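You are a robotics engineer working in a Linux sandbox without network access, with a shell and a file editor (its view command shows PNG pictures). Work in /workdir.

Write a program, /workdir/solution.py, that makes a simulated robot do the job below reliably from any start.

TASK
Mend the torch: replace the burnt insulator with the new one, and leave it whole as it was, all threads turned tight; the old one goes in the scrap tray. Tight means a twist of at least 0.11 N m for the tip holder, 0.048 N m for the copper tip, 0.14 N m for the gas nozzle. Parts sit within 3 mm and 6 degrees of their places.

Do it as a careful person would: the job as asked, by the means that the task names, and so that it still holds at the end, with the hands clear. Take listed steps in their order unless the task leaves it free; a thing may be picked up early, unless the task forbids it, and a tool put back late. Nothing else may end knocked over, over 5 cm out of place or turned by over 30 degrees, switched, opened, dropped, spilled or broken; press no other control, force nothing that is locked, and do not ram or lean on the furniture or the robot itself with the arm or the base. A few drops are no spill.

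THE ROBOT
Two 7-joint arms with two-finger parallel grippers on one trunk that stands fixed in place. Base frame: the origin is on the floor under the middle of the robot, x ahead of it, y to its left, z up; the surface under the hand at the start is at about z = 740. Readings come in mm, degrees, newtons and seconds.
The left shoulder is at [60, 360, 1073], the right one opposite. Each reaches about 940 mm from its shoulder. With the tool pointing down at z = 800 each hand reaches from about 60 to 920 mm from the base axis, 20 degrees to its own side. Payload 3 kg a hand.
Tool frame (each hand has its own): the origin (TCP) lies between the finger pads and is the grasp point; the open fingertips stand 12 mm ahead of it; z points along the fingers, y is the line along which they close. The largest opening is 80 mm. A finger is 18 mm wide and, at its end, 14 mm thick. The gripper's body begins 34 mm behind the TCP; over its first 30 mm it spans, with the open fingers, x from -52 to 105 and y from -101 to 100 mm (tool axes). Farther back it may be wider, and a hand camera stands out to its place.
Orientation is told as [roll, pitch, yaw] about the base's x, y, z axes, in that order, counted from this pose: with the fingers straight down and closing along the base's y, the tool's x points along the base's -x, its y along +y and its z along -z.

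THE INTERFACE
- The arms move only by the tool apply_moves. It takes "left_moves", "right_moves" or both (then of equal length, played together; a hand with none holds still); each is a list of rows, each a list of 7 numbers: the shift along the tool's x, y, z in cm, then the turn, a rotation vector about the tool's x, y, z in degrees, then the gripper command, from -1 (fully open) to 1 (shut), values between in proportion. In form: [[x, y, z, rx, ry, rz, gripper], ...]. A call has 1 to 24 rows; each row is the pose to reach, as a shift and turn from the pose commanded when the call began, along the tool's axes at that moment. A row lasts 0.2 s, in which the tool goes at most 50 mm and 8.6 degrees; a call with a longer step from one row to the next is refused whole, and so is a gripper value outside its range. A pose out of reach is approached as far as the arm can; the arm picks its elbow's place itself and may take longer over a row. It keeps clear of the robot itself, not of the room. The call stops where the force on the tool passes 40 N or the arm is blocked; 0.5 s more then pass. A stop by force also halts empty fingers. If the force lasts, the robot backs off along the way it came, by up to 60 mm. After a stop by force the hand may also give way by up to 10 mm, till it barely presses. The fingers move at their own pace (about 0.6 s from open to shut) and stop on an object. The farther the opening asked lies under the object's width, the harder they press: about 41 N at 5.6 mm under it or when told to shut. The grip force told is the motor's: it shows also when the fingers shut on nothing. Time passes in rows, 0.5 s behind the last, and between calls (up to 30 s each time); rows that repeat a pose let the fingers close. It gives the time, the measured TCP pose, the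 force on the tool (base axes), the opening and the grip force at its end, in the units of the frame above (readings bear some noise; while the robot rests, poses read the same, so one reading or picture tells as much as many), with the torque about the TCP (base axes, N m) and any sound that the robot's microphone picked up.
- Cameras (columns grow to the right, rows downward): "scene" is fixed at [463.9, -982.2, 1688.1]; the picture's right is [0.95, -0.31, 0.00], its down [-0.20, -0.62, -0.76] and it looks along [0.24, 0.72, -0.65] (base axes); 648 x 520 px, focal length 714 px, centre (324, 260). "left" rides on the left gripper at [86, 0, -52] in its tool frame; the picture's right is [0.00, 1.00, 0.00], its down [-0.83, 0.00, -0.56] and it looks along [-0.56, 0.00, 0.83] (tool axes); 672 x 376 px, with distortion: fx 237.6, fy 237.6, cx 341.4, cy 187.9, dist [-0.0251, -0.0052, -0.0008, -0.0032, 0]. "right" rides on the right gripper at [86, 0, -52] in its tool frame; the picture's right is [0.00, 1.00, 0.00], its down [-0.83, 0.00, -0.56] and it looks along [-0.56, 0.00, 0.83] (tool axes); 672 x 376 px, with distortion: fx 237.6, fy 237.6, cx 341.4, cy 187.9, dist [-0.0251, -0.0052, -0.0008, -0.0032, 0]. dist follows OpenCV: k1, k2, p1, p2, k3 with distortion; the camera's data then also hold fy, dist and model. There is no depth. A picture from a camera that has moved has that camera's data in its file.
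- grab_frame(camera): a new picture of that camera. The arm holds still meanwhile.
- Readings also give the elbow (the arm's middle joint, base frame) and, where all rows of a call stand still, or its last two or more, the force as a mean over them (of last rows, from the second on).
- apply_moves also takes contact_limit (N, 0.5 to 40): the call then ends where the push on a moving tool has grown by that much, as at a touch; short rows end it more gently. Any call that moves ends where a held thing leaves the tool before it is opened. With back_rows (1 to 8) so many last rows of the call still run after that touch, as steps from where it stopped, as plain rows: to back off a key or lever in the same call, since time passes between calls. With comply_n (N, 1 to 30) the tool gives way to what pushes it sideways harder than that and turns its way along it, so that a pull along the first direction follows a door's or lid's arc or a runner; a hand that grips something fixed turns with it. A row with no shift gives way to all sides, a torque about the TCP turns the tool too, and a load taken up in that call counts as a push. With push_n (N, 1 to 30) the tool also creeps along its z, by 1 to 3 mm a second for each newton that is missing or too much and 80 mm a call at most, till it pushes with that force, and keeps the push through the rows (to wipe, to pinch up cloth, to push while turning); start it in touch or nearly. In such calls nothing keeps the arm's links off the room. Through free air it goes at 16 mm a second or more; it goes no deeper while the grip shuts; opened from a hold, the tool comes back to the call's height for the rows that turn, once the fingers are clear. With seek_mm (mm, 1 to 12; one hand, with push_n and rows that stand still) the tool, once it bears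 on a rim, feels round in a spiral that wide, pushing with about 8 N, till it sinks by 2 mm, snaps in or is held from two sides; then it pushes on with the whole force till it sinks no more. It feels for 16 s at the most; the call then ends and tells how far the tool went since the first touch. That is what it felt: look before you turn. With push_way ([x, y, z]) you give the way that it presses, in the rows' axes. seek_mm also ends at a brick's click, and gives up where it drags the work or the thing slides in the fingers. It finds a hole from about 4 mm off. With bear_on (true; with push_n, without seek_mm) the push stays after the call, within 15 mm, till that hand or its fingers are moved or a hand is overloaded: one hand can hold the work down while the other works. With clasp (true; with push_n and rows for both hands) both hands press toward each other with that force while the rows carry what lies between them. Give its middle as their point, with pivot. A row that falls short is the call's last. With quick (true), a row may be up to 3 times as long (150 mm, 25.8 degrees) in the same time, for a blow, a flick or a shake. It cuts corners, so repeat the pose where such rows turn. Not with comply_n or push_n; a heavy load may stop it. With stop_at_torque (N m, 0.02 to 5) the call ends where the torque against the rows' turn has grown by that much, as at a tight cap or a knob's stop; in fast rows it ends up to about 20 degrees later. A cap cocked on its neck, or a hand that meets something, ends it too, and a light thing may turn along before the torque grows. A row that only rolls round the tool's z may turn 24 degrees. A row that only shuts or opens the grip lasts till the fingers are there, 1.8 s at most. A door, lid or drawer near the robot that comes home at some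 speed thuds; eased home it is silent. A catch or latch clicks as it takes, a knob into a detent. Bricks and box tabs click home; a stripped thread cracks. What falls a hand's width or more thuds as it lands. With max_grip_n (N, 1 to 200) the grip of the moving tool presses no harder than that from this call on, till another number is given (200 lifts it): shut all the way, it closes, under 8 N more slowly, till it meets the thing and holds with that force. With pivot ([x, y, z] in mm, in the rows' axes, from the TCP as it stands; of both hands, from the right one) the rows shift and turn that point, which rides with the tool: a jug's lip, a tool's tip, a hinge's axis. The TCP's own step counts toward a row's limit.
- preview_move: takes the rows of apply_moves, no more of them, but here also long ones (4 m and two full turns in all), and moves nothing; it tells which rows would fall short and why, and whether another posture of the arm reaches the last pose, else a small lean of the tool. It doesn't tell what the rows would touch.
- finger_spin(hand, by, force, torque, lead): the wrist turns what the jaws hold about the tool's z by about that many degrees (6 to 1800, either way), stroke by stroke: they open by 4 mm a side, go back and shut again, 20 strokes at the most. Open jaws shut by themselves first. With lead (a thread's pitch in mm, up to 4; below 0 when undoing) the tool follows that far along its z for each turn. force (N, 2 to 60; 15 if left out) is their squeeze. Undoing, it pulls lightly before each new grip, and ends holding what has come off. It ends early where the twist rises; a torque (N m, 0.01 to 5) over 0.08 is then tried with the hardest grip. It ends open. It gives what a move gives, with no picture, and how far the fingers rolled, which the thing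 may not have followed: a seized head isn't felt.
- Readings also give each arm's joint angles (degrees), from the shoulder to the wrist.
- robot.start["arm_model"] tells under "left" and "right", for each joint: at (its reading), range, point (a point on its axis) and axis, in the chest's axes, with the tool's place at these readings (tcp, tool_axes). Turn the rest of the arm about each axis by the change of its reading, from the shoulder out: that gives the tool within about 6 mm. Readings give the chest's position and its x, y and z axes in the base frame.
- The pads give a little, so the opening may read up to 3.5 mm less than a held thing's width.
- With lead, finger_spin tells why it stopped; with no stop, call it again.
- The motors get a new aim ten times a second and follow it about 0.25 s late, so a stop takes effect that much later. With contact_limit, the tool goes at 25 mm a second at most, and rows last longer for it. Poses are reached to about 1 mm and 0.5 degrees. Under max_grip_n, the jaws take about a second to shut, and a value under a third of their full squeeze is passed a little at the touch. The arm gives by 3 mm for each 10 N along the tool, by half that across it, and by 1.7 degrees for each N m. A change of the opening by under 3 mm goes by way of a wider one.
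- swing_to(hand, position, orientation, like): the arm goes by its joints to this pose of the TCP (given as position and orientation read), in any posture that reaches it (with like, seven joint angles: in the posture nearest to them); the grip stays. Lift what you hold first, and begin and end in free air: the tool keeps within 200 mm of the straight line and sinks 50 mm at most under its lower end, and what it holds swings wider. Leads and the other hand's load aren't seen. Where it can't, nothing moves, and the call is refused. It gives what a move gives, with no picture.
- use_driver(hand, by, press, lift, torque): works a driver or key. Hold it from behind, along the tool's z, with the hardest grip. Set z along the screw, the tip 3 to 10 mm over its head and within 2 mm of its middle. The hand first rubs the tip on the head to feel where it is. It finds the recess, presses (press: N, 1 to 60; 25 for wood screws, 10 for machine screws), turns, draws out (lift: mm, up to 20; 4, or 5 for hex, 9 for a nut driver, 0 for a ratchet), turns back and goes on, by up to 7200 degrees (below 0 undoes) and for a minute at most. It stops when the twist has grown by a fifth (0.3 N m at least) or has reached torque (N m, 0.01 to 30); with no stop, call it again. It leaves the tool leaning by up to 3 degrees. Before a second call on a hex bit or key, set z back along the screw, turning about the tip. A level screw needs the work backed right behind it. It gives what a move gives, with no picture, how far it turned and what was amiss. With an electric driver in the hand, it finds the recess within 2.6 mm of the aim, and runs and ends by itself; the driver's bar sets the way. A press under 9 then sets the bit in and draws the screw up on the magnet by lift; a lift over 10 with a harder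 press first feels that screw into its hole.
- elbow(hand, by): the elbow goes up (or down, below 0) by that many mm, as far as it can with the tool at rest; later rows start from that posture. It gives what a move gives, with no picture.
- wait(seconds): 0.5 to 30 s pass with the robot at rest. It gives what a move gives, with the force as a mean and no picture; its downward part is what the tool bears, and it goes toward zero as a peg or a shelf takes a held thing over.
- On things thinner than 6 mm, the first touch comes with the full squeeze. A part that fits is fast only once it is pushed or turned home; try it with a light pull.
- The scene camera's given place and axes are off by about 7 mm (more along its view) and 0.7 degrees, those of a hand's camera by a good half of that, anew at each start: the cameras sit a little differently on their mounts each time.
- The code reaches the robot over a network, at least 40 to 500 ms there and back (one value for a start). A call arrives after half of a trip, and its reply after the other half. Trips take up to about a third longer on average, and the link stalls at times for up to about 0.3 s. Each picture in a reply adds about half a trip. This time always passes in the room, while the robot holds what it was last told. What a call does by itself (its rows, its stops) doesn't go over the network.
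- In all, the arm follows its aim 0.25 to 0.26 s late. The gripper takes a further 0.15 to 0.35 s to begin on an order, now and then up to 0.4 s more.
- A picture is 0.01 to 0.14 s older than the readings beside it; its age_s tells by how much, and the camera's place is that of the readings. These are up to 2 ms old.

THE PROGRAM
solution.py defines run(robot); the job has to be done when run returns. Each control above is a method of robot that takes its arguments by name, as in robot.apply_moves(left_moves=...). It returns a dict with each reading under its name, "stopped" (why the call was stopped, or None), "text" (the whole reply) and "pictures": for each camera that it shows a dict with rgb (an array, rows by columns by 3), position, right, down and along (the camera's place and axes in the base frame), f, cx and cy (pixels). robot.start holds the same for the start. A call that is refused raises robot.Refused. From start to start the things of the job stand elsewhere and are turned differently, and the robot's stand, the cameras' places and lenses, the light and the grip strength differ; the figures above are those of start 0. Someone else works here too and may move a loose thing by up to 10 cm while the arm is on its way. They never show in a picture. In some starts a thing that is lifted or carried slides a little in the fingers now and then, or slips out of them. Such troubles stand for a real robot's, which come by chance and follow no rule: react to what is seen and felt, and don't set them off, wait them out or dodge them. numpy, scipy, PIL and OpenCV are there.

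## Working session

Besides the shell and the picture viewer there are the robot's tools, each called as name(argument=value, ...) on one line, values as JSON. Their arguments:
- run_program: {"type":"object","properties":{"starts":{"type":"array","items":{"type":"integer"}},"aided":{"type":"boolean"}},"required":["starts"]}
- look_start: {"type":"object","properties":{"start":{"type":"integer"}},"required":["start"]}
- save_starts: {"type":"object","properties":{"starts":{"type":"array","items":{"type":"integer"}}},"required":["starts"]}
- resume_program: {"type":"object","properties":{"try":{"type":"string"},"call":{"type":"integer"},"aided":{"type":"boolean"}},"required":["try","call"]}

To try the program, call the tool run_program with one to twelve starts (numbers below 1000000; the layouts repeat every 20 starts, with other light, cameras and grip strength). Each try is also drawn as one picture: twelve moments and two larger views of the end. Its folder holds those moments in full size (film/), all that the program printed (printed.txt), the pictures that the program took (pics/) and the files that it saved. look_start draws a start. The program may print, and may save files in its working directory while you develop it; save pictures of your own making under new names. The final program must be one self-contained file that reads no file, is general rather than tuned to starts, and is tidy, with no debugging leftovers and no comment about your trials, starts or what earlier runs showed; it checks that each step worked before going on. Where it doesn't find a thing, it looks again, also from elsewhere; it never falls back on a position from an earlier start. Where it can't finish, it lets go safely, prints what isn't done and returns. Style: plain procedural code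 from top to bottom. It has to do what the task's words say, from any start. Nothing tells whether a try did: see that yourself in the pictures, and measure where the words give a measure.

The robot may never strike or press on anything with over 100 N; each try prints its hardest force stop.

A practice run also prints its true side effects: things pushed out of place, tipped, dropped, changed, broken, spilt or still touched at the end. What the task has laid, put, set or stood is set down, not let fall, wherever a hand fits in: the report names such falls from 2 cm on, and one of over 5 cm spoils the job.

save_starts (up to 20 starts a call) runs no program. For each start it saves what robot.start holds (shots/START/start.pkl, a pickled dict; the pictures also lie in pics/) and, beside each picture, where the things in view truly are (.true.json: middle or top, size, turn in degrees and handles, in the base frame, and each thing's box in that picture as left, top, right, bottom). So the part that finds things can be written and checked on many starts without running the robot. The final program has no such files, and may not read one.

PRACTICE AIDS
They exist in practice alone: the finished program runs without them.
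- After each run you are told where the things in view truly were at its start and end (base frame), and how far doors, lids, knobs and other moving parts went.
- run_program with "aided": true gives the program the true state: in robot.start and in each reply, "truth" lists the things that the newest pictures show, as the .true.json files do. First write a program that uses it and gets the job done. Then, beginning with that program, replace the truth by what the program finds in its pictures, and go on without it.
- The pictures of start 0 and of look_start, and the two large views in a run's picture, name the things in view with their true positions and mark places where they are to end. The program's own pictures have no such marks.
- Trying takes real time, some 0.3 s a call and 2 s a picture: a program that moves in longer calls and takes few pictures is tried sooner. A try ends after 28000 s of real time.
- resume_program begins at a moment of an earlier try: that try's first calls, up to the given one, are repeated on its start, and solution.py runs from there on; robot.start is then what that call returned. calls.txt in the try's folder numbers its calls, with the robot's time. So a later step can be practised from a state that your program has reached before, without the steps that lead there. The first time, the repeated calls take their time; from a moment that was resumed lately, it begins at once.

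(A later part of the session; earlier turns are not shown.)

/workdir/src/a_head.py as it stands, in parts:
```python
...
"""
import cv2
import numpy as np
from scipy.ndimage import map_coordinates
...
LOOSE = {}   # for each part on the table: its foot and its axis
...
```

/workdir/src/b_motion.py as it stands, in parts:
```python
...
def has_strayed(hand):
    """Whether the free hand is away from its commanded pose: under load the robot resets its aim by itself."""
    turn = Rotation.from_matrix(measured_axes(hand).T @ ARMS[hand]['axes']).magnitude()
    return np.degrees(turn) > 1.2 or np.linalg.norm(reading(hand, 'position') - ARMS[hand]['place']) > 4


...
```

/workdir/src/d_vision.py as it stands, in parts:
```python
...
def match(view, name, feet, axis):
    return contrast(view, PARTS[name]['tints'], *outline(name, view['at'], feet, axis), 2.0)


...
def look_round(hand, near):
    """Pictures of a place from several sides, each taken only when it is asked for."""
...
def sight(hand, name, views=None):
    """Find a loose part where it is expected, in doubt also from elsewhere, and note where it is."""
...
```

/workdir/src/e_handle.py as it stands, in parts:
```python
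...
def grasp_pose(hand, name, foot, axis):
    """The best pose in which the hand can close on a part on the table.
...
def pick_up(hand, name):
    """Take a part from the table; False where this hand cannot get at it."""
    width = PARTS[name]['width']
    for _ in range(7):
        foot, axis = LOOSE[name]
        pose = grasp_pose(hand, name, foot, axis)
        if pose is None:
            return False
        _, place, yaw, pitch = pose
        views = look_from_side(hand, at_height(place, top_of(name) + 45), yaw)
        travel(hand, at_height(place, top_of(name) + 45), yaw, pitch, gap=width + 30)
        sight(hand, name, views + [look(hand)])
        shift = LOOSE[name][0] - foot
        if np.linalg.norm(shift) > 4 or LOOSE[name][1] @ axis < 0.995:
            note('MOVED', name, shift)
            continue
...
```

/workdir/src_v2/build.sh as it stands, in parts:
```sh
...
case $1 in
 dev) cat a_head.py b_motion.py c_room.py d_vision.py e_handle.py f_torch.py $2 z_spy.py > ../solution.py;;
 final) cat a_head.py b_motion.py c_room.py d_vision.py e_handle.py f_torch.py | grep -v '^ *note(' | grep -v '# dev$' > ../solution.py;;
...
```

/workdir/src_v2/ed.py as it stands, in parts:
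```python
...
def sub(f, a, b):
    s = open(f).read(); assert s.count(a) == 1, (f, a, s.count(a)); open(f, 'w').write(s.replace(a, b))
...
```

```bash
cd /workdir; ls runs; ls runs/030; for r in 027 028 029 030; do for d in runs/$r/*/; do grep -H -A1 '# find' $d/log.txt | grep -B1 'lying?' | grep -v '^--' | paste - - | sed 's/log.txt[:-]//g' | awk '{print}' ; done; done | sed 's#runs/##g' | cut -c1-200 | head -120
```

```text
002_start0
003_start0
004_start0
005_start0
006_start0
007_start0
008_start0
009_start0
010_start0
011_start0
012_start0
012_start1
012_start2
012_start3
012_start4
012_start5
012_start6
012_start7
012_start8
012_start9
013_start10
013_start11
013_start12
013_start13
013_start14
013_start15
013_start16
013_start17
013_start18
013_start19
014_start3
015_start0
015_start18
015_start3
016_start1
016_start10
016_start11
016_start12
016_start2
016_start3
016_start4
016_start5
016_start6
016_start7
016_start8
016_start9
017_start0
018_start0
019_start0
020_start0
021_start1
021_start12
021_start15
021_start18
021_start2
021_start3
021_start4
021_start5
021_start6
021_start7
021_start8
021_start9
022_start3
023_start10
023_start11
023_start3
023_start4
023_start5
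023_start7
024_start12
024_start13
024_start14
024_start15
024_start16
024_start17
024_start19
024_start20
024_start21
024_start22
024_start24
024_start26
025_start12
025_start19
026_start27
026_start28
026_start29
026_start30
026_start31
026_start32
026_start33
026_start34
026_start35
026_start36
026_start37
026_start38
027_start40
027_start41
027_start42
027_start43
027_start44
027_start45
028_start46
028_start47
028_start48
028_start49
028_start50
028_start51
028_start52
028_start53
029_start46
029_start48
029_start50
029_start51
029_start54
029_start55
030_start56
030_start57
030_start58
030_start59
030_start60
030_start61
030_start62
030_start63
030_start64
030_start65
030_start66
030_start67ls: cannot access 'runs/030': No such file or directory
grep: runs/027/*//log.txt: No such file or directory
grep: runs/028/*//log.txt: No such file or directory
grep: runs/029/*//log.txt: No such file or directory
grep: runs/030/*//log.txt: No such file or directory
```

```bash
cd /workdir/runs; cat > /tmp/ly.py <<'E'
import glob,re
rows=[]
for d in sorted(glob.glob('02[789]_*')+glob.glob('030_*')):
    try: L=open(d+'/log.txt').read().split('\n')
    except: continue
    pic=''
    for i,l in enumerate(L):
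        if ' PIC ' in l: pic=l
        if '# find' in l and i+1<len(L) and 'lying?' in L[i+1]:
            m=re.match(r'\s*# find (.*?) (\[.*\]|None) ([-\d.]+)',l)
            name,up=m.group(1),float(m.group(3))
            m2=re.match(r'\s*#\s+lying\? (\[.*\]|None) (\S+) ([-\d.]+)',L[i+1])
            key={'new insulator':'nins','burnt insulator':'bins','holder':'thol','nozzle':'gnoz','diffuser':'gdif'}[name]
            t=re.search(key+r' (\[[^\]]*\]) y(\S+) t([\d.]+)',pic)
            print(d,name,'up',up,m.group(2),'ly',m2.group(2),m2.group(3),m2.group(1),'TRUE',t.groups() if t else None, pic.split('|')[0][4:50])
E
python /tmp/ly.py | grep -v 'ly None' | cut -c1-220; python /tmp/ly.py | grep -c 'ly None'
```

```text
027_start40 burnt insulator up 0.85 [766.   59.  745.8] ly 130 0.94 [766.   57.  750.1] TRUE ('[765, 56, 750]', '-49', '0') PIC right put_in_tray<scrap 
027_start40 new insulator up 0.56 [583.  180.7 745.8] ly 20 0.95 [587.  178.7 750.1] TRUE ('[586, 179, 750]', '-64', '90') PIC right pick_up<fetch<take 
027_start40 new insulator up 0.62 [589.1 180.6 745.8] ly 20 0.96 [587.1 178.6 750.1] TRUE ('[586, 179, 750]', '-64', '90') PIC right pick_up<fetch<take 
027_start40 new insulator up 0.59 [ 620.8 -371.9  745.8] ly 80 0.97 [ 620.8 -375.9  750.1] TRUE ('[620, -376, 750]', '169', '90') PIC right pick_up<fetch<take 
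027_start40 new insulator up 0.58 [ 616.7 -373.7  745.8] ly 80 0.93 [ 620.7 -375.7  750.1] TRUE ('[620, -376, 750]', '169', '90') PIC right pick_up<fetch<take 
027_start45 nozzle up 0.26 [593.8 -72.2 781.2] ly 342 0.81 [621.8 -84.2 754.3] TRUE ('[622, -85, 755]', '-110', '90') PIC right sight<find_dropped<regroup 
027_start45 nozzle up 0.28 [592.2 -76.4 781.2] ly 342 0.9 [620.2 -84.4 754.3] TRUE ('[622, -85, 755]', '-110', '90') PIC right pick_up<fetch<take 
027_start45 nozzle up 0.45 [576.  -78.  781.2] ly 291 0.86 [ 588.  -110.   754.3] TRUE ('[589, -110, 754]', '-160', '90') PIC right sight<park<fetch 
027_start45 nozzle up 0.2 [ 588.8 -101.6  781.2] ly 291 0.88 [ 588.8 -111.6  754.3] TRUE ('[589, -110, 754]', '-160', '90') PIC right pick_up<fetch<take 
028_start46 holder up 0.48 [837.7  66.9 767.6] ly 20 0.89 [443.7 -71.1 749.2] TRUE ('[429, -77, 748]', '106', '94') PIC right look_round<sight<find_dropped 
028_start46 holder up 0.45 [422.5 -79.  767.6] ly 20 0.93 [442.5 -73.  749.2] TRUE ('[429, -77, 748]', '106', '94') PIC right pick_up<fetch<take 
028_start46 holder up 0.43 [ 530.  -170.   767.6] ly 284 0.85 [ 536.  -188.   749.2] TRUE ('[532, -172, 748]', '10', '94') PIC right sight<park<fetch 
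028_start46 holder up 0.41 [ 527.3 -166.8  767.6] ly 284 0.97 [ 535.3 -186.8  749.2] TRUE ('[532, -172, 748]', '10', '94') PIC right pick_up<fetch<take 
028_start47 new insulator up 0.82 [796.8  45.7 745.8] ly 0 0.87 [798.8  41.7 750.1] TRUE ('[794, 43, 746]', '-142', '0') PIC left calibrate<survey 
028_start47 nozzle up 0.07 [922.8 194.2 781.2] ly 276 0.33 [ 730.8 -159.8  754.3] TRUE ('[-797, -687, 15]', '-147', '90') PIC left look_round<sight<find_dropped 
028_start47 nozzle up 0.32 [786.8  80.2 781.2] ly 201 0.43 [786.8  78.2 754.3] TRUE ('[-1346, -1051, 15]', '-146', '90') PIC left look_round<sight<find_dropped 
028_start47 nozzle up 0.31 [760.8  14.2 781.2] ly 330 0.42 [762.8  16.2 754.3] TRUE ('[-1544, -1183, 15]', '34', '90') PIC left look_round<sight<find_dropped 
028_start47 nozzle up 0.37 [782.8  20.2 781.2] ly 339 0.47 [780.8  24.2 754.3] TRUE ('[-1544, -1183, 15]', '34', '90') PIC left look_round<sight<find_dropped 
028_start47 nozzle up 0.28 [772.8  -7.8 781.2] ly 321 0.42 [770.8  -1.8 754.3] TRUE ('[-1544, -1183, 15]', '34', '90') PIC left look_round<sight<find_dropped 
028_start47 nozzle up 0.34 [790.8  60.2 781.2] ly 189 0.5 [786.8  58.2 754.3] TRUE ('[-1544, -1183, 15]', '34', '90') PIC left look_round<sight<find_dropped 
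028_start47 nozzle up 0.07 [922.8 174.2 781.2] ly 276 0.35 [ 732.8 -161.8  754.3] TRUE ('[-1544, -1183, 15]', '34', '90') PIC left look_round<sight<find_dropped 
028_start47 nozzle up 0.34 [786.8  80.2 781.2] ly 201 0.46 [786.8  78.2 754.3] TRUE ('[-1544, -1183, 15]', '34', '90') PIC left look_round<sight<find_dropped 
028_start47 nozzle up 0.33 [738.8  32.2 781.2] ly 330 0.45 [762.8  16.2 754.3] TRUE ('[-1544, -1183, 15]', '34', '90') PIC left look_round<sight<find_dropped 
028_start47 nozzle up 0.37 [784.8  20.2 781.2] ly 342 0.45 [780.8  24.2 754.3] TRUE ('[-1544, -1183, 15]', '34', '90') PIC left look_round<sight<find_dropped 
028_start47 nozzle up 0.29 [770.8  -5.8 781.2] ly 324 0.43 [772.8  -1.8 754.3] TRUE ('[-1544, -1183, 15]', '34', '90') PIC left look_round<sight<find_dropped 
028_start47 nozzle up 0.34 [792.8  60.2 781.2] ly 189 0.41 [782.8  56.2 754.3] TRUE ('[-1544, -1183, 15]', '34', '90') PIC left look_round<sight<find_dropped 
028_start47 nozzle up 0.07 [922.8 194.2 781.2] ly 279 0.31 [ 732.8 -159.8  754.3] TRUE ('[-1544, -1183, 15]', '34', '90') PIC left look_round<sight<find_dropped 
028_start47 nozzle up 0.35 [784.8  76.2 781.2] ly 21 0.46 [806.8  86.2 754.3] TRUE ('[-1544, -1183, 15]', '34', '90') PIC left look_round<sight<find_dropped 
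028_start47 nozzle up 0.31 [760.8  14.2 781.2] ly 153 0.41 [782.8   6.2 754.3] TRUE ('[-1544, -1183, 15]', '34', '90') PIC left look_round<sight<find_dropped 
028_start47 nozzle up 0.38 [782.8  22.2 781.2] ly 342 0.44 [782.8  24.2 754.3] TRUE ('[-1544, -1183, 15]', '34', '90') PIC left look_round<sight<find_dropped 
028_start47 nozzle up 0.27 [772.8  -7.8 781.2] ly 324 0.41 [768.8   2.2 754.3] TRUE ('[-1544, -1183, 15]', '34', '90') PIC left look_round<sight<find_dropped 
028_start47 nozzle up 0.35 [788.8  60.2 781.2] ly 189 0.45 [782.8  56.2 754.3] TRUE ('[-1544, -1183, 15]', '34', '90') PIC left look_round<sight<find_dropped 
028_start47 nozzle up 0.07 [912.8 192.2 781.2] ly 276 0.32 [ 730.8 -159.8  754.3] TRUE ('[-1544, -1183, 15]', '34', '90') PIC left look_round<sight<find_dropped 
028_start47 nozzle up 0.3 [784.8  78.2 781.2] ly 21 0.45 [802.8  84.2 754.3] TRUE ('[-1544, -1183, 15]', '34', '90') PIC left look_round<sight<find_dropped 
028_start47 nozzle up 0.32 [736.8  32.2 781.2] ly 330 0.43 [760.8  18.2 754.3] TRUE ('[-1544, -1183, 15]', '34', '90') PIC left look_round<sight<find_dropped 
028_start47 nozzle up 0.28 [770.8  -5.8 781.2] ly 324 0.43 [772.8  -1.8 754.3] TRUE ('[-1544, -1183, 15]', '34', '90') PIC left look_round<sight<find_dropped 
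028_start48 nozzle up 0.43 [787.6   1.8 781.2] ly 210 0.83 [803.6  11.8 754.3] TRUE ('[798, 9, 755]', '-61', '90') PIC right look_round<sight<find_dropped 
028_start48 burnt insulator up 0.24 [723.7 -30.2 745.8] ly 120 0.37 [723.7 -32.2 750.1] TRUE None PIC right sight<find_dropped<regroup 
028_start48 holder up 0.32 [ 577.  -287.8  767.6] ly 352 0.97 [ 597.  -291.8  749.2] TRUE ('[583, -290, 748]', '-101', '94') PIC right pick_up<fetch<take 
028_start48 holder up 0.52 [ 575.8 -291.6  767.6] ly 352 0.97 [ 595.8 -291.6  749.2] TRUE ('[583, -290, 748]', '-101', '94') PIC right pick_up<fetch<take 
028_start49 nozzle up 0.32 [840.3  46.5 781.2] ly 210 0.57 [832.3  40.5 754.3] TRUE ('[684, 99, 769]', '45', '111') PIC right look_round<sight<find_dropped 
028_start49 nozzle up 0.3 [796.3  58.5 781.2] ly 234 0.49 [802.3  64.5 754.3] TRUE ('[684, 99, 769]', '45', '111') PIC right look_round<sight<find_dropped 
028_start49 nozzle up 0.3 [818.3   4.5 781.2] ly 186 0.41 [838.3   8.5 754.3] TRUE ('[684, 99, 769]', '45', '111') PIC right look_round<sight<find_dropped 
028_start49 nozzle up 0.4 [836.3  40.5 781.2] ly 27 0.5 [858.3  52.5 754.3] TRUE ('[684, 99, 769]', '45', '111') PIC right look_round<sight<find_dropped 
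028_start49 nozzle up 0.22 [828.3  10.5 781.2] ly 339 0.4 [858.3  -1.5 754.3] TRUE ('[684, 99, 769]', '45', '111') PIC right look_round<sight<find_dropped 
028_start49 nozzle up 0.37 [816.3  62.5 781.2] ly 297 0.56 [698.3 126.5 754.3] TRUE ('[684, 99, 769]', '45', '111') PIC right look_round<sight<find_dropped 
028_start49 nozzle up 0.33 [842.3  48.5 781.2] ly 210 0.57 [858.3  56.5 754.3] TRUE ('[684, 99, 769]', '45', '111') PIC right look_round<sight<find_dropped 
028_start49 nozzle up 0.27 [824.3  96.5 781.2] ly 237 0.5 [802.3  64.5 754.3] TRUE ('[684, 99, 769]', '45', '111') PIC right look_round<sight<find_dropped 
028_start49 nozzle up 0.3 [864.3  10.5 781.2] ly 186 0.41 [838.3   8.5 754.3] TRUE ('[684, 99, 769]', '45', '111') PIC right look_round<sight<find_dropped 
028_start49 nozzle up 0.38 [838.3  42.5 781.2] ly 210 0.58 [836.3  40.5 754.3] TRUE ('[684, 99, 769]', '45', '111') PIC right look_round<sight<find_dropped 
028_start49 nozzle up 0.15 [828.3  10.5 781.2] ly 156 0.31 [852.3  -3.5 754.3] TRUE ('[684, 99, 769]', '45', '111') PIC right look_round<sight<find_dropped 
028_start49 nozzle up 0.34 [812.3  64.5 781.2] ly 300 0.55 [696.3 126.5 754.3] TRUE ('[684, 99, 769]', '45', '111') PIC right look_round<sight<find_dropped 
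028_start49 nozzle up 0.34 [840.3  46.5 781.2] ly 210 0.56 [860.3  56.5 754.3] TRUE ('[684, 99, 769]', '45', '111') PIC right look_round<sight<find_dropped 
028_start49 nozzle up 0.28 [800.3  60.5 781.2] ly 300 0.49 [688.3 132.5 754.3] TRUE ('[684, 99, 769]', '45', '111') PIC right look_round<sight<find_dropped 
028_start49 nozzle up 0.3 [862.3  10.5 781.2] ly 6 0.42 [888.3  12.5 754.3] TRUE ('[684, 99, 769]', '45', '111') PIC right look_round<sight<find_dropped 
028_start49 nozzle up 0.39 [838.3  40.5 781.2] ly 210 0.52 [836.3  40.5 754.3] TRUE ('[684, 99, 769]', '45', '111') PIC right look_round<sight<find_dropped 
028_start49 nozzle up 0.2 [828.3  10.5 781.2] ly 165 0.35 [854.3   0.5 754.3] TRUE ('[684, 99, 769]', '45', '111') PIC right look_round<sight<find_dropped 
028_start49 nozzle up 0.33 [816.3  62.5 781.2] ly 300 0.57 [696.3 126.5 754.3] TRUE ('[684, 99, 769]', '45', '111') PIC right look_round<sight<find_dropped 
028_start49 nozzle up 0.31 [838.3  46.5 781.2] ly 210 0.55 [858.3  56.5 754.3] TRUE ('[684, 99, 769]', '45', '111') PIC right look_round<sight<find_dropped 
028_start49 nozzle up 0.29 [804.3  68.5 781.2] ly 300 0.48 [688.3 130.5 754.3] TRUE ('[684, 99, 769]', '45', '111') PIC right look_round<sight<find_dropped 
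028_start49 nozzle up 0.3 [818.3   4.5 781.2] ly 6 0.41 [888.3  12.5 754.3] TRUE ('[684, 99, 769]', '45', '111') PIC right look_round<sight<find_dropped 
028_start49 nozzle up 0.38 [836.3  42.5 781.2] ly 210 0.58 [836.3  40.5 754.3] TRUE ('[684, 99, 769]', '45', '111') PIC right look_round<sight<find_dropped 
028_start49 nozzle up 0.32 [832.3  12.5 781.2] ly 348 0.46 [860.3   2.5 754.3] TRUE ('[684, 99, 769]', '45', '111') PIC right look_round<sight<find_dropped 
028_start49 nozzle up 0.34 [812.3  62.5 781.2] ly 300 0.58 [696.3 126.5 754.3] TRUE ('[684, 99, 769]', '45', '111') PIC right look_round<sight<find_dropped 
028_start50 nozzle up 0.45 [657.9 152.1 781.2] ly 222 0.89 [671.9 164.1 754.3] TRUE ('[667, 163, 755]', '134', '90') PIC right look_round<sight<find_dropped 
028_start50 holder up 0.63 [ 440.6 -104.4  767.6] ly 48 0.84 [ 436.6 -108.4  749.2] TRUE ('[427, -118, 748]', '140', '94') PIC right sight<find_dropped<regroup 
028_start50 new insulator up 0.7 [ 453.7 -194.8  745.8] ly 120 0.86 [ 455.7 -194.8  750.1] TRUE ('[453, -196, 750]', '30', '90') PIC right sight<find_dropped<regroup 
028_start50 new insulator up 0.62 [ 450.1 -193.8  745.8] ly 120 0.96 [ 454.1 -195.8  750.1] TRUE ('[453, -196, 750]', '30', '90') PIC right pick_up<fetch<take 
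028_start50 new insulator up 0.88 [ 490.  -258.   745.8] ly 90 0.97 [ 490.  -256.   750.1] TRUE ('[491, -256, 750]', '-177', '90') PIC right sight<park<fetch 
028_start50 new insulator up 0.62 [ 488.9 -256.8  745.8] ly 90 0.96 [ 490.9 -254.8  750.1] TRUE ('[491, -256, 750]', '-177', '90') PIC right pick_up<fetch<take 
028_start50 holder up 0.39 [ 437.6 -106.5  767.6] ly 48 0.96 [ 437.6 -108.5  749.2] TRUE ('[427, -118, 748]', '140', '94') PIC right pick_up<fetch<take 
028_start51 holder up 0.5 [ 580.2 -226.3  767.6] ly 24 0.83 [ 572.2 -232.3  749.2] TRUE ('[559, -239, 748]', '117', '94') PIC right sight<find_dropped<regroup 
028_start51 new insulator up 0.12 [ 770.6 -260.3  745.8] ly 30 0.31 [540.6 -70.3 750.1] TRUE ('[390, -169, 750]', '128', '90') PIC right sight<find_dropped<regroup 
028_start51 new insulator up 0.5 [780.6 -50.3 745.8] ly 60 0.57 [ 940.6 -406.3  750.1] TRUE ('[390, -169, 750]', '128', '90') PIC right look_round<sight<find_dropped 
028_start51 new insulator up 0.85 [ 388.6 -166.3  745.8] ly 40 0.94 [ 392.6 -168.3  750.1] TRUE ('[390, -169, 750]', '128', '90') PIC right look_round<sight<find_dropped 
028_start51 new insulator up 0.57 [ 390.6 -168.4  745.8] ly 40 0.94 [ 390.6 -168.4  750.1] TRUE ('[390, -169, 750]', '128', '90') PIC right pick_up<fetch<take 
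028_start51 holder up 0.45 [ 553.5 -246.5  767.6] ly 24 0.97 [ 571.5 -234.5  749.2] TRUE ('[559, -239, 748]', '117', '94') PIC right pick_up<fetch<take 
028_start51 holder up 0.43 [585.1 -57.  767.6] ly 212 0.97 [ 575.1 -251.   749.2] TRUE ('[586, -243, 748]', '34', '94') PIC right look_round<sight<find_dropped 
028_start52 holder up 0.63 [430.3 -75.7 767.6] ly 308 0.94 [442.3 -89.7 749.2] TRUE ('[433, -79, 748]', '-146', '94') PIC left sight<find_dropped<regroup 
028_start52 burnt insulator up 0.15 [563.2 116.5 745.8] ly 10 0.32 [511.2 156.5 750.1] TRUE None PIC left sight<find_dropped<regroup 
028_start52 burnt insulator up 0.61 [ 645.2 -165.5  745.8] ly 110 0.69 [ 639.2 -157.5  750.1] TRUE None PIC left look_round<sight<find_dropped 
028_start53 nozzle up 0.57 [630.9  79.3 781.2] ly 39 0.68 [620.9  71.3 754.3] TRUE ('[620, 68, 755]', '132', '90') PIC right sight<find_dropped<regroup 
028_start53 diffuser up 0.08 [ 509.3 -103.9  747.3] ly 30 0.13 [523.3 -95.9 750. ] TRUE None PIC right sight<find_dropped<regroup 
028_start53 diffuser up 0.18 [839.3 -99.9 747.3] ly 90 0.23 [587.3 -95.9 750. ] TRUE None PIC right look_round<sight<find_dropped 
028_start53 diffuser up 0.22 [587.3 -91.9 747.3] ly 50 0.27 [589.3 -95.9 750. ] TRUE None PIC right look_round<sight<find_dropped 
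028_start53 diffuser up 0.17 [787.3 -73.9 747.3] ly 20 0.26 [ 505.3 -173.9  750. ] TRUE None PIC right look_round<sight<find_dropped 
028_start53 diffuser up 0.11 [571.3 -75.9 747.3] ly 100 0.24 [563.3 -79.9 750. ] TRUE None PIC right sight<find_dropped<regroup 
028_start53 diffuser up 0.17 [841.3 -99.9 747.3] ly 110 0.22 [853.3 -97.9 750. ] TRUE None PIC right look_round<sight<find_dropped 
028_start53 diffuser up 0.08 [ 517.3 -101.9  747.3] ly 130 0.17 [617.3  40.1 750. ] TRUE None PIC right look_round<sight<find_dropped 
028_start53 diffuser up 0.21 [589.3 -91.9 747.3] ly 110 0.29 [521.3 -99.9 750. ] TRUE None PIC right look_round<sight<find_dropped 
028_start53 diffuser up 0.2 [ 627.3 -207.9  747.3] ly 40 0.29 [ 509.3 -135.9  750. ] TRUE None PIC right look_round<sight<find_dropped 
028_start53 diffuser up 0.11 [521.3 -91.9 747.3] ly 100 0.25 [563.3 -79.9 750. ] TRUE None PIC right sight<find_dropped<regroup 
028_start53 diffuser up 0.14 [843.3 -99.9 747.3] ly 90 0.21 [589.3 -95.9 750. ] TRUE None PIC right look_round<sight<find_dropped 
028_start53 diffuser up 0.17 [ 599.3 -105.9  747.3] ly 70 0.26 [589.3 -91.9 750. ] TRUE None PIC right look_round<sight<find_dropped 
028_start53 diffuser up 0.13 [789.3 -73.9 747.3] ly 20 0.27 [ 505.3 -171.9  750. ] TRUE None PIC right look_round<sight<find_dropped 
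028_start53 diffuser up 0.11 [501.3 -97.9 747.3] ly 100 0.26 [561.3 -79.9 750. ] TRUE None PIC right sight<find_dropped<regroup 
028_start53 diffuser up 0.19 [ 537.3 -213.9  747.3] ly 90 0.24 [581.3 -81.9 750. ] TRUE None PIC right look_round<sight<find_dropped 
028_start53 diffuser up 0.21 [ 599.3 -105.9  747.3] ly 80 0.29 [589.3 -91.9 750. ] TRUE None PIC right look_round<sight<find_dropped 
028_start53 diffuser up 0.12 [863.3 -47.9 747.3] ly 20 0.27 [ 513.3 -149.9  750. ] TRUE None PIC right look_round<sight<find_dropped 
029_start46 holder up 0.55 [ 429.5 -105.4  767.6] ly 36 0.86 [ 433.5 -101.4  749.2] TRUE ('[421, -110, 748]', '-56', '94') PIC right sight<find_dropped<regroup 
029_start46 holder up 0.3 [ 412.9 -115.7  767.6] ly 36 0.97 [ 430.9 -101.7  749.2] TRUE ('[421, -110, 748]', '-56', '94') PIC right pick_up<fetch<take 
029_start46 holder up 0.43 [ 532.  -174.   767.6] ly 284 0.94 [ 536.  -188.   749.2] TRUE ('[532, -174, 748]', '-169', '94') PIC right sight<park<fetch 
029_start46 holder up 0.34 [ 537.6 -193.6  767.6] ly 284 0.97 [ 535.6 -187.6  749.2] TRUE ('[532, -174, 748]', '-169', '94') PIC right pick_up<fetch<take 
029_start48 nozzle up 0.69 [ 587.5 -130.3  781.2] ly 27 0.86 [ 577.5 -134.3  754.3] TRUE ('[578, -135, 755]', '118', '90') PIC right sight<find_dropped<regroup 
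029_start48 holder up 0.57 [ 588.1 -309.7  767.6] ly 0 0.65 [ 598.1 -309.7  749.2] TRUE ('[584, -312, 748]', '-178', '94') PIC right sight<find_dropped<regroup 
029_start48 holder up 0.84 [ 580.1 -311.7  767.6] ly 4 0.91 [ 600.1 -311.7  749.2] TRUE ('[584, -312, 748]', '-178', '94') PIC right look_round<sight<find_dropped 
029_start48 holder up 0.41 [ 577.7 -310.8  767.6] ly 4 0.95 [ 597.7 -310.8  749.2] TRUE ('[584, -312, 748]', '-178', '94') PIC right pick_up<fetch<take 
029_start48 nozzle up 0.24 [ 578.4 -133.9  781.2] ly 27 0.85 [ 578.4 -135.9  754.3] TRUE ('[578, -135, 755]', '118', '90') PIC right pick_up<fetch<take 
029_start50 nozzle up 0.59 [498.4  -1.9 781.2] ly 45 0.75 [518.4  18.1 754.3] TRUE ('[519, 17, 755]', '135', '90') PIC right sight<find_dropped<regroup 
029_start50 nozzle up 0.58 [498.4  -1.9 781.2] ly 45 0.86 [518.4  16.1 754.3] TRUE ('[519, 17, 755]', '135', '90') PIC right look_round<sight<find_dropped 
029_start50 holder up 0.69 [ 536.5 -239.9  767.6] ly 20 0.74 [ 544.5 -237.9  749.2] TRUE ('[529, -240, 748]', '-75', '94') PIC right sight<find_dropped<regroup 
029_start50 holder up 0.84 [ 526.5 -241.9  767.6] ly 16 0.91 [ 544.5 -237.9  749.2] TRUE ('[529, -240, 748]', '-75', '94') PIC right look_round<sight<find_dropped 
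029_start50 new insulator up 0.67 [ 453.1 -229.3  745.8] ly 30 0.96 [ 451.1 -231.3  750.1] TRUE ('[452, -231, 750]', '118', '90') PIC right pick_up<fetch<take 
029_start50 new insulator up 0.56 [ 450.9 -228.4  745.8] ly 20 0.92 [ 452.9 -230.4  750.1] TRUE ('[452, -231, 750]', '118', '90') PIC right pick_up<fetch<take 
029_start50 holder up 0.27 [ 521.2 -238.5  767.6] ly 16 0.97 [ 541.2 -236.5  749.2] TRUE ('[529, -240, 748]', '-75', '94') PIC right pick_up<fetch<take 
029_start50 holder up 0.41 [ 492.  -266.   767.6] ly 272 0.84 [ 492.  -280.   749.2] TRUE ('[491, -264, 748]', '-178', '94') PIC right sight<park<fetch 
029_start50 holder up 0.34 [ 492.3 -286.4  767.6] ly 272 0.91 [ 492.3 -278.4  749.2] TRUE ('[491, -264, 748]', '-178', '94') PIC right pick_up<fetch<take 
029_start50 nozzle up 0.21 [494.9  -5.2 781.2] ly 45 0.88 [518.9  16.8 754.3] TRUE ('[519, 17, 755]', '135', '90') PIC right pick_up<fetch<take 
029_start50 nozzle up 0.35 [494.   10.  781.2] ly 78 0.91 [502.   42.  754.3] TRUE ('[502, 41, 754]', '170', '90') PIC right sight<park<fetch 
029_start50 nozzle up 0.19 [499.9  26.5 781.2] ly 78 0.9 [501.9  40.5 754.3] TRUE ('[502, 41, 754]', '170', '90') PIC right pick_up<fetch<take 
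029_start51 holder up 0.64 [ 548.1 -234.1  767.6] ly 16 0.79 [ 554.1 -232.1  749.2] TRUE ('[540, -238, 748]', '-165', '94') PIC right sight<find_dropped<regroup 
029_start51 holder up 0.4 [ 551.8 -233.2  767.6] ly 12 0.96 [ 553.8 -235.2  749.2] TRUE ('[540, -238, 748]', '-165', '94') PIC right pick_up<fetch<take 
029_start54 holder up 0.7 [357.  -72.  767.6] ly 296 0.97 [357.  -74.  749.2] TRUE ('[350, -61, 748]', '-150', '94') PIC left sight<find_dropped<regroup 
029_start54 new insulator up 0.66 [455.   93.7 745.8] ly 60 0.76 [455.   95.7 750.1] TRUE ('[455, 96, 750]', '148', '90') PIC left sight<find_dropped<regroup 
029_start54 new insulator up 0.65 [452.6  94.6 745.8] ly 60 0.94 [454.6  96.6 750.1] TRUE ('[455, 96, 750]', '148', '90') PIC left pick_up<fetch<take 
029_start54 new insulator up 0.57 [452.5  96.9 745.8] ly 60 0.86 [456.5  94.9 750.1] TRUE ('[455, 96, 750]', '148', '90') PIC left pick_up<fetch<take 
029_start54 holder up 0.36 [362.4 -83.3 767.6] ly 296 0.95 [356.4 -73.3 749.2] TRUE ('[350, -61, 748]', '-150', '94') PIC left pick_up<fetch<take 
029_start55 holder up 0.69 [533.6  -3.6 767.6] ly 44 0.96 [529.6  -7.6 749.2] TRUE ('[519, -18, 748]', '-138', '94') PIC right sight<find_dropped<regroup 
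029_start55 holder up 0.36 [529.7  -8.4 767.6] ly 44 0.92 [529.7  -8.4 749.2] TRUE ('[519, -18, 748]', '-138', '94') PIC right pick_up<fetch<take 
030_start59 new insulator up 0.83 [664.3  95.3 745.8] ly 10 0.89 [668.3  95.3 750.1] TRUE ('[664, 97, 746]', '-13', '0') PIC left calibrate<survey 
030_start67 new insulator up 0.79 [796.1  39.1 745.8] ly 0 0.86 [798.1  41.1 750.1] TRUE ('[794, 43, 746]', '-142', '0') PIC left calibrate<survey 
48
```

```bash
cd /workdir/src; cat > /tmp/e.py <<'E'
from ed import *
sub('a_head.py', '"""\nimport cv2', '"""\nfrom itertools import islice\n\nimport cv2')
sub('e_handle.py', """    for _ in range(7):
        foot, axis = LOOSE[name]
""", """    for _ in range(7):
        if grasp_pose(hand, name, *LOOSE[name]) is None:
            sight(hand, name, list(islice(look_round(hand, LOOSE[name][0]), 3)))
        foot, axis = LOOSE[name]
""")
sub('b_motion.py', "ARMS[hand]['place']) > 4", "ARMS[hand]['place']) > 7")
E
PYTHONPATH=. python /tmp/e.py && bash build.sh dev; sed -n 128,145p d_vision.py
```

```text
    image = tint_image(view, tints)
    return (sample(image, pixels - across) - sample(image, pixels + across)).mean(1)


def match(view, name, feet, axis):
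    return contrast(view, PARTS[name]['tints'], *outline(name, view['at'], feet, axis), 2.0)


def match_on_torch(view, feet, band):
    """The same for the nozzle alone, whose dark mouth is lost against the torch."""
    return contrast(view, ['copper'], *outline('nozzle', view['at'], feet, UP), band)


def find_edges(view, name, foot, axis, reach):
    """The picture's edges within so many pixels of a part's outline: (pixels, normals, weights)."""
    points, normals = (rows[0] for rows in outline(name, view['at'], foot, axis, 2.0))
    pixels = project(view, points)
    normals = project(view, points + 0.1 * normals) - pixels
```

run_program(starts=[59,67,79], aided=true)

```text
start 59: the program ran to its end; ended at 740 s after 320 calls; force stops 0; side effects: none; picture: runs/031_start59/film.png
truly, at the start (base frame, mm): new insulator middle [664.0, 97.0, 746.0], turned -13.0 degrees; gas nozzle middle [710.0, 50.0, 847.0], turned -90.0 degrees; scrap top [574.0, 57.0, 744.0], turned 106.0 degrees; scrap tray middle [574.0, 57.0, 755.0], turned 106.0 degrees
truly, at the end (base frame, mm): copper tip middle [710.0, 50.0, 870.0], turned 77.0 degrees; gas nozzle middle [710.0, 50.0, 847.0], turned 79.0 degrees; burnt insulator middle [576.0, 55.0, 750.0], turned -71.0 degrees; scrap top [574.0, 57.0, 744.0], turned 106.0 degrees
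MOVED new insulator [  0.4   7.8 -10.1]
The torch is mended.

start 67: the program ran to its end; ended at 318 s after 147 calls; force stops 0; side effects: none; picture: runs/031_start67/film.png
truly, at the start (base frame, mm): new insulator middle [794.0, 43.0, 746.0], turned -142.0 degrees; gas nozzle middle [710.0, 50.0, 847.0], turned -90.0 degrees; scrap top [662.0, 165.0, 744.0], turned -118.0 degrees; scrap tray middle [662.0, 165.0, 755.0], turned -118.0 degrees
truly, at the end (base frame, mm): new insulator middle [848.0, 83.0, 746.0], turned -139.0 degrees; gas diffuser middle [462.0, 154.0, 747.0], turned -97.0 degrees; tip holder middle [773.0, 331.0, 754.0], turned -153.0 degrees; copper tip middle [773.0, 331.0, 780.0], turned -153.0 degrees; gas nozzle middle [529.0, 10.0, 781.0], turned -26.0 degrees; burnt insulator middle [665.0, 165.0, 750.0], turned -87.0 degrees; scrap top [662.0, 165.0, 744.0], turned -118.0 degrees
SLID holder [-2.  -0.6 -1.7] 0 pic 109
SLID holder [-2.7 -0.9 -0.6] 0 pic 113
MOVED new insulator [ 56.1  42.7 -10.1]
Trouble: the left hand did not get through: out of reach
Trouble: the left hand did not get through: out of reach
Trouble: the left hand did not get through: out of reach
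Trouble: the left hand did not get through: out of reach
Trouble: the left hand did not get through: out of reach
Not done: put the new insulator on; screw the tip holder on; tighten the tip holder; tighten the copper tip; put the gas diffuser on; screw the gas nozzle on; tighten the gas nozzle

start 79: the program ran to its end; ended at 618 s after 323 calls; force stops 0; side effects: none; picture: runs/031_start79/film.png
truly, at the start (base frame, mm): new insulator middle [664.0, 97.0, 746.0], turned -13.0 degrees; gas nozzle middle [710.0, 50.0, 847.0], turned -90.0 degrees; scrap top [574.0, 57.0, 744.0], turned 106.0 degrees; scrap tray middle [574.0, 57.0, 755.0], turned 106.0 degrees
truly, at the end (base frame, mm): copper tip middle [710.0, 50.0, 870.0], turned 72.0 degrees; gas nozzle middle [710.0, 50.0, 847.0], turned 74.0 degrees; burnt insulator middle [573.0, 58.0, 750.0], turned -71.0 degrees; scrap top [574.0, 57.0, 744.0], turned 106.0 degrees
MOVED new insulator [ -0.5   8.  -10.1]
The torch is mended.
```

```bash
cd /workdir/runs/031_start67; tail -n 48 log.txt | cut -c1-330; tail -n 22 calls.txt | cut -c1-200
```

```text
   # touch -1.2
116 266 l set_gap<let_go<set_down [771.9, 330.9, 765.9] [0.0, 0.0, -7.2] F[-0.3, 0.0, 0.2] T0.01 op25.1/0  
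117 267 l let_go<set_down<park [772.0, 330.3, 835.0] [0.0, 0.0, -7.2] F[-0.7, -0.1, -0.1] T0.02 op25.1/0  
118 PIC left sight<park<strip | nins [794, 43, 746] y-142 t0; thol [773, 331, 754] y-153 t0; ctip [773, 331, 780] y-153 t0; gnoz [529, 10, 781] y-26 t0; stra [662, 165, 755] y-118 t0
   # find holder [774.  330.  767.6] 0.94
119 268 l travel<reach_onto_torch<take_off [771.9, 330.4, 849.0] [0.0, 0.0, -7.2] F[0.4, 0.4, 0.5] T0.00 op25.1/0  
120 271 l travel<reach_onto_torch<take_off [711.0, 51.0, 874.6] [0.1, 0.0, -25.2] F[-0.5, 0.8, -0.1] T-0.03 op36.0/0  
121 272 l settle<reach_onto_torch<take_off [710.7, 50.5, 873.5] [-0.1, 0.0, -25.3] F[-0.7, 0.0, 0.2] T0.01 op36.0/0  
122 274 l reach_onto_torch<take_off<take [712.6, 51.3, 833.4] [-0.1, 0.0, -25.3] F[-1.3, -0.4, -0.8] T-0.06 op36.0/0  
123 275 l settle<reach_onto_torch<take_off [710.6, 50.5, 832.3] [-0.1, 0.0, -25.3] F[0.5, 0.0, -0.1] T0.01 op36.0/0  
124 277 l set_gap<grip<take_off [710.8, 50.0, 832.2] [-0.1, 0.0, -25.3] F[-1.8, -1.0, -0.1] T0.01 op19.5/26  
125 279 l take_off<take<scrap [711.3, 50.8, 871.2] [-0.1, 0.0, -25.3] F[0.6, 0.4, -0.2] T-0.01 op19.5/26  
126 PIC left take_off<take<scrap | nins [794, 43, 746] y-142 t0; thol [773, 331, 754] y-153 t0; ctip [773, 331, 780] y-153 t0; gnoz [529, 10, 781] y-26 t0; bins [711, 51, 863] y-90 t0; stra [662, 165, 755] y-118 t0
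127 282 l travel<hover<put_in_tray [710.3, 51.0, 891.2] [0.0, 0.0, -25.3] F[-0.1, -0.1, 0.0] T0.01 op19.5/26  
128 283 l travel<hover<put_in_tray [666.2, 164.5, 891.9] [-0.2, 0.1, -22.9] F[0.0, 0.3, -1.0] T0.01 op19.5/27  
129 284 l travel<hover<put_in_tray [664.8, 164.6, 848.0] [-0.2, 0.1, -22.9] F[1.2, 0.0, 0.9] T-0.02 op19.5/26  
130 PIC left sight_tray<put_in_tray<scrap | nins [794, 43, 746] y-142 t0; thol [773, 331, 754] y-153 t0; ctip [773, 331, 780] y-153 t0; gnoz [529, 10, 781] y-26 t0; bins [665, 165, 840] y-87 t0; stra [662, 165, 755] y-118 t0
   # tray score 0.9149952
   # tray (array([663., 165., 740.]), 61.0)
131 289 l set_down<put_in_tray<scrap [665.7, 165.0, 767.5] [-0.2, 0.1, -22.9] F[0.1, 0.1, 0.1] T0.00 op19.5/26  
132 292 l lower_until_touch<set_down<put_in_tray [665.2, 164.6, 758.1] [-0.2, 0.2, -22.9] F[0.2, 1.1, 0.5] T0.04 op19.5/26 row 10 : F changed by as much as was asked; the commanded po 
   # touch -0.9
133 293 l set_gap<let_go<set_down [665.2, 164.6, 758.1] [-0.2, 0.2, -22.9] F[0.3, 0.0, 0.7] T0.00 op32.3/0  
134 294 l let_go<set_down<put_in_tray [664.5, 165.3, 794.2] [-0.2, 0.1, -23.0] F[-0.8, 0.0, 1.0] T-0.01 op32.3/0  
135 295 l put_in_tray<scrap [664.3, 164.6, 834.2] [-0.2, 0.2, -23.0] F[0.2, -0.5, -0.7] T-0.02 op32.3/0  
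136 PIC left put_in_tray<scrap | nins [794, 43, 746] y-142 t0; thol [773, 331, 754] y-153 t0; ctip [773, 331, 780] y-153 t0; gnoz [529, 10, 781] y-26 t0; bins [665, 165, 750] y-87 t0; stra [662, 165, 755] y-118 t0
   # tray score 0.84433043
   # tray (array([664., 164., 740.]), 61.0)
   # find burnt insulator [668.  163.  745.8] 0.98
137 300 l travel<pick_up<fetch [803.6, 43.7, 821.0] [-0.1, 12.2, -160.2] F[-0.2, 0.9, -0.1] T0.01 op50.5/0  
138 301 l travel<pick_up<fetch [803.0, 44.1, 805.2] [-0.1, 12.2, -160.0] F[0.4, 0.0, -0.4] T0.00 op50.5/0  
139 PIC left pick_up<fetch<take | nins [848, 83, 746] y-139 t0; ctip [773, 331, 780] y-153 t0; gnoz [529, 10, 781] y-26 t0; bins [665, 165, 750] y-87 t0; stra [662, 165, 755] y-118 t0
   # find new insulator [848.6  81.5 745.8] 0.89
   # MOVED new insulator [ 56.1  42.7 -10.1]
140 302 l travel<pick_up<fetch [810.5, 52.4, 804.0] [0.1, 5.8, -131.5] F[-0.1, 1.0, -0.3] T0.01 op50.5/0  ['left hand out of reach, approached as far as the arm can: row 4 (row 4: the arm is stretched; short by 2.0 mm and 3.0 degrees)']
   # Trouble: the left hand did not get through: out of reach
141 305 l regroup [810.6, 52.1, 863.9] [0.0, 5.8, -131.7] F[-0.2, -0.5, -0.1] T0.00 op50.5/0  
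142 306 l travel<pick_up<fetch [811.8, 54.2, 860.1] [0.2, 4.7, -125.3] F[0.3, -0.9, 1.7] T-0.01 op50.5/0  ['left hand out of reach, approached as far as the arm can: row 2 (row 2: the arm is stretched; short by 7.0 mm and 9.0 degrees)']
   # Trouble: the left hand did not get through: out of reach
143 310 l regroup [809.9, 55.5, 920.1] [0.1, 4.6, -125.3] F[-0.9, 0.1, 0.4] T0.00 op50.5/0  
144 311 l travel<pick_up<fetch [809.7, 55.7, 919.6] [0.0, 4.6, -125.3] F[0.8, 0.9, -0.5] T0.04 op50.5/0  ['left hand out of reach, approached as far as the arm can: row 1 (row 1: the arm is stretched; short by 9.0 mm and 8.0 degrees)']
   # Trouble: the left hand did not get through: out of reach
145 312 l travel<pick_up<fetch [808.6, 56.8, 914.8] [0.1, 3.9, -121.8] F[-0.5, 0.6, -0.2] T0.01 op50.5/0  ['left hand out of reach, approached as far as the arm can: row 1 (row 1: the arm is stretched; short by 5.0 mm and 4.0 degrees)']
   # Trouble: the left hand did not get through: out of reach
146 313 l travel<pick_up<fetch [808.5, 58.0, 909.9] [0.1, 3.0, -117.8] F[-0.2, -0.2, 0.1] T-0.01 op50.5/0  ['left hand out of reach, approached as far as the arm can: row 1 (row 1: the arm is stretched; short by 5.0 mm and 4.0 degrees)']
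   # Trouble: the left hand did not get through: out of reach
147 318 l travel<rest<stand_clear [403.2, 480.2, 1099.3] [0.1, -0.1, -0.4] F[0.9, -0.2, 0.1] T0.03 op60.2/0  
   # Not done: put the new insulator on; screw the tip holder on; tighten the tip holder; tighten the copper tip; put the gas diffuser on; screw the gas nozzle on; tighten the gas nozzle
126 279.2 s grab_frame
127 281.6 s apply_moves
128 283.2 s apply_moves
129 284.2 s apply_moves
130 284.3 s grab_frame
131 289.2 s apply_moves
132 291.8 s apply_moves
133 293.0 s apply_moves
134 294.2 s apply_moves
135 295.2 s apply_moves
136 295.3 s grab_frame
137 299.8 s apply_moves
138 300.6 s apply_moves
139 300.7 s grab_frame
140 302.3 s apply_moves
141 305.3 s apply_moves
142 306.4 s apply_moves
143 310.0 s apply_moves
144 310.9 s apply_moves
145 311.9 s apply_moves
146 312.8 s apply_moves
147 317.8 s apply_moves
```

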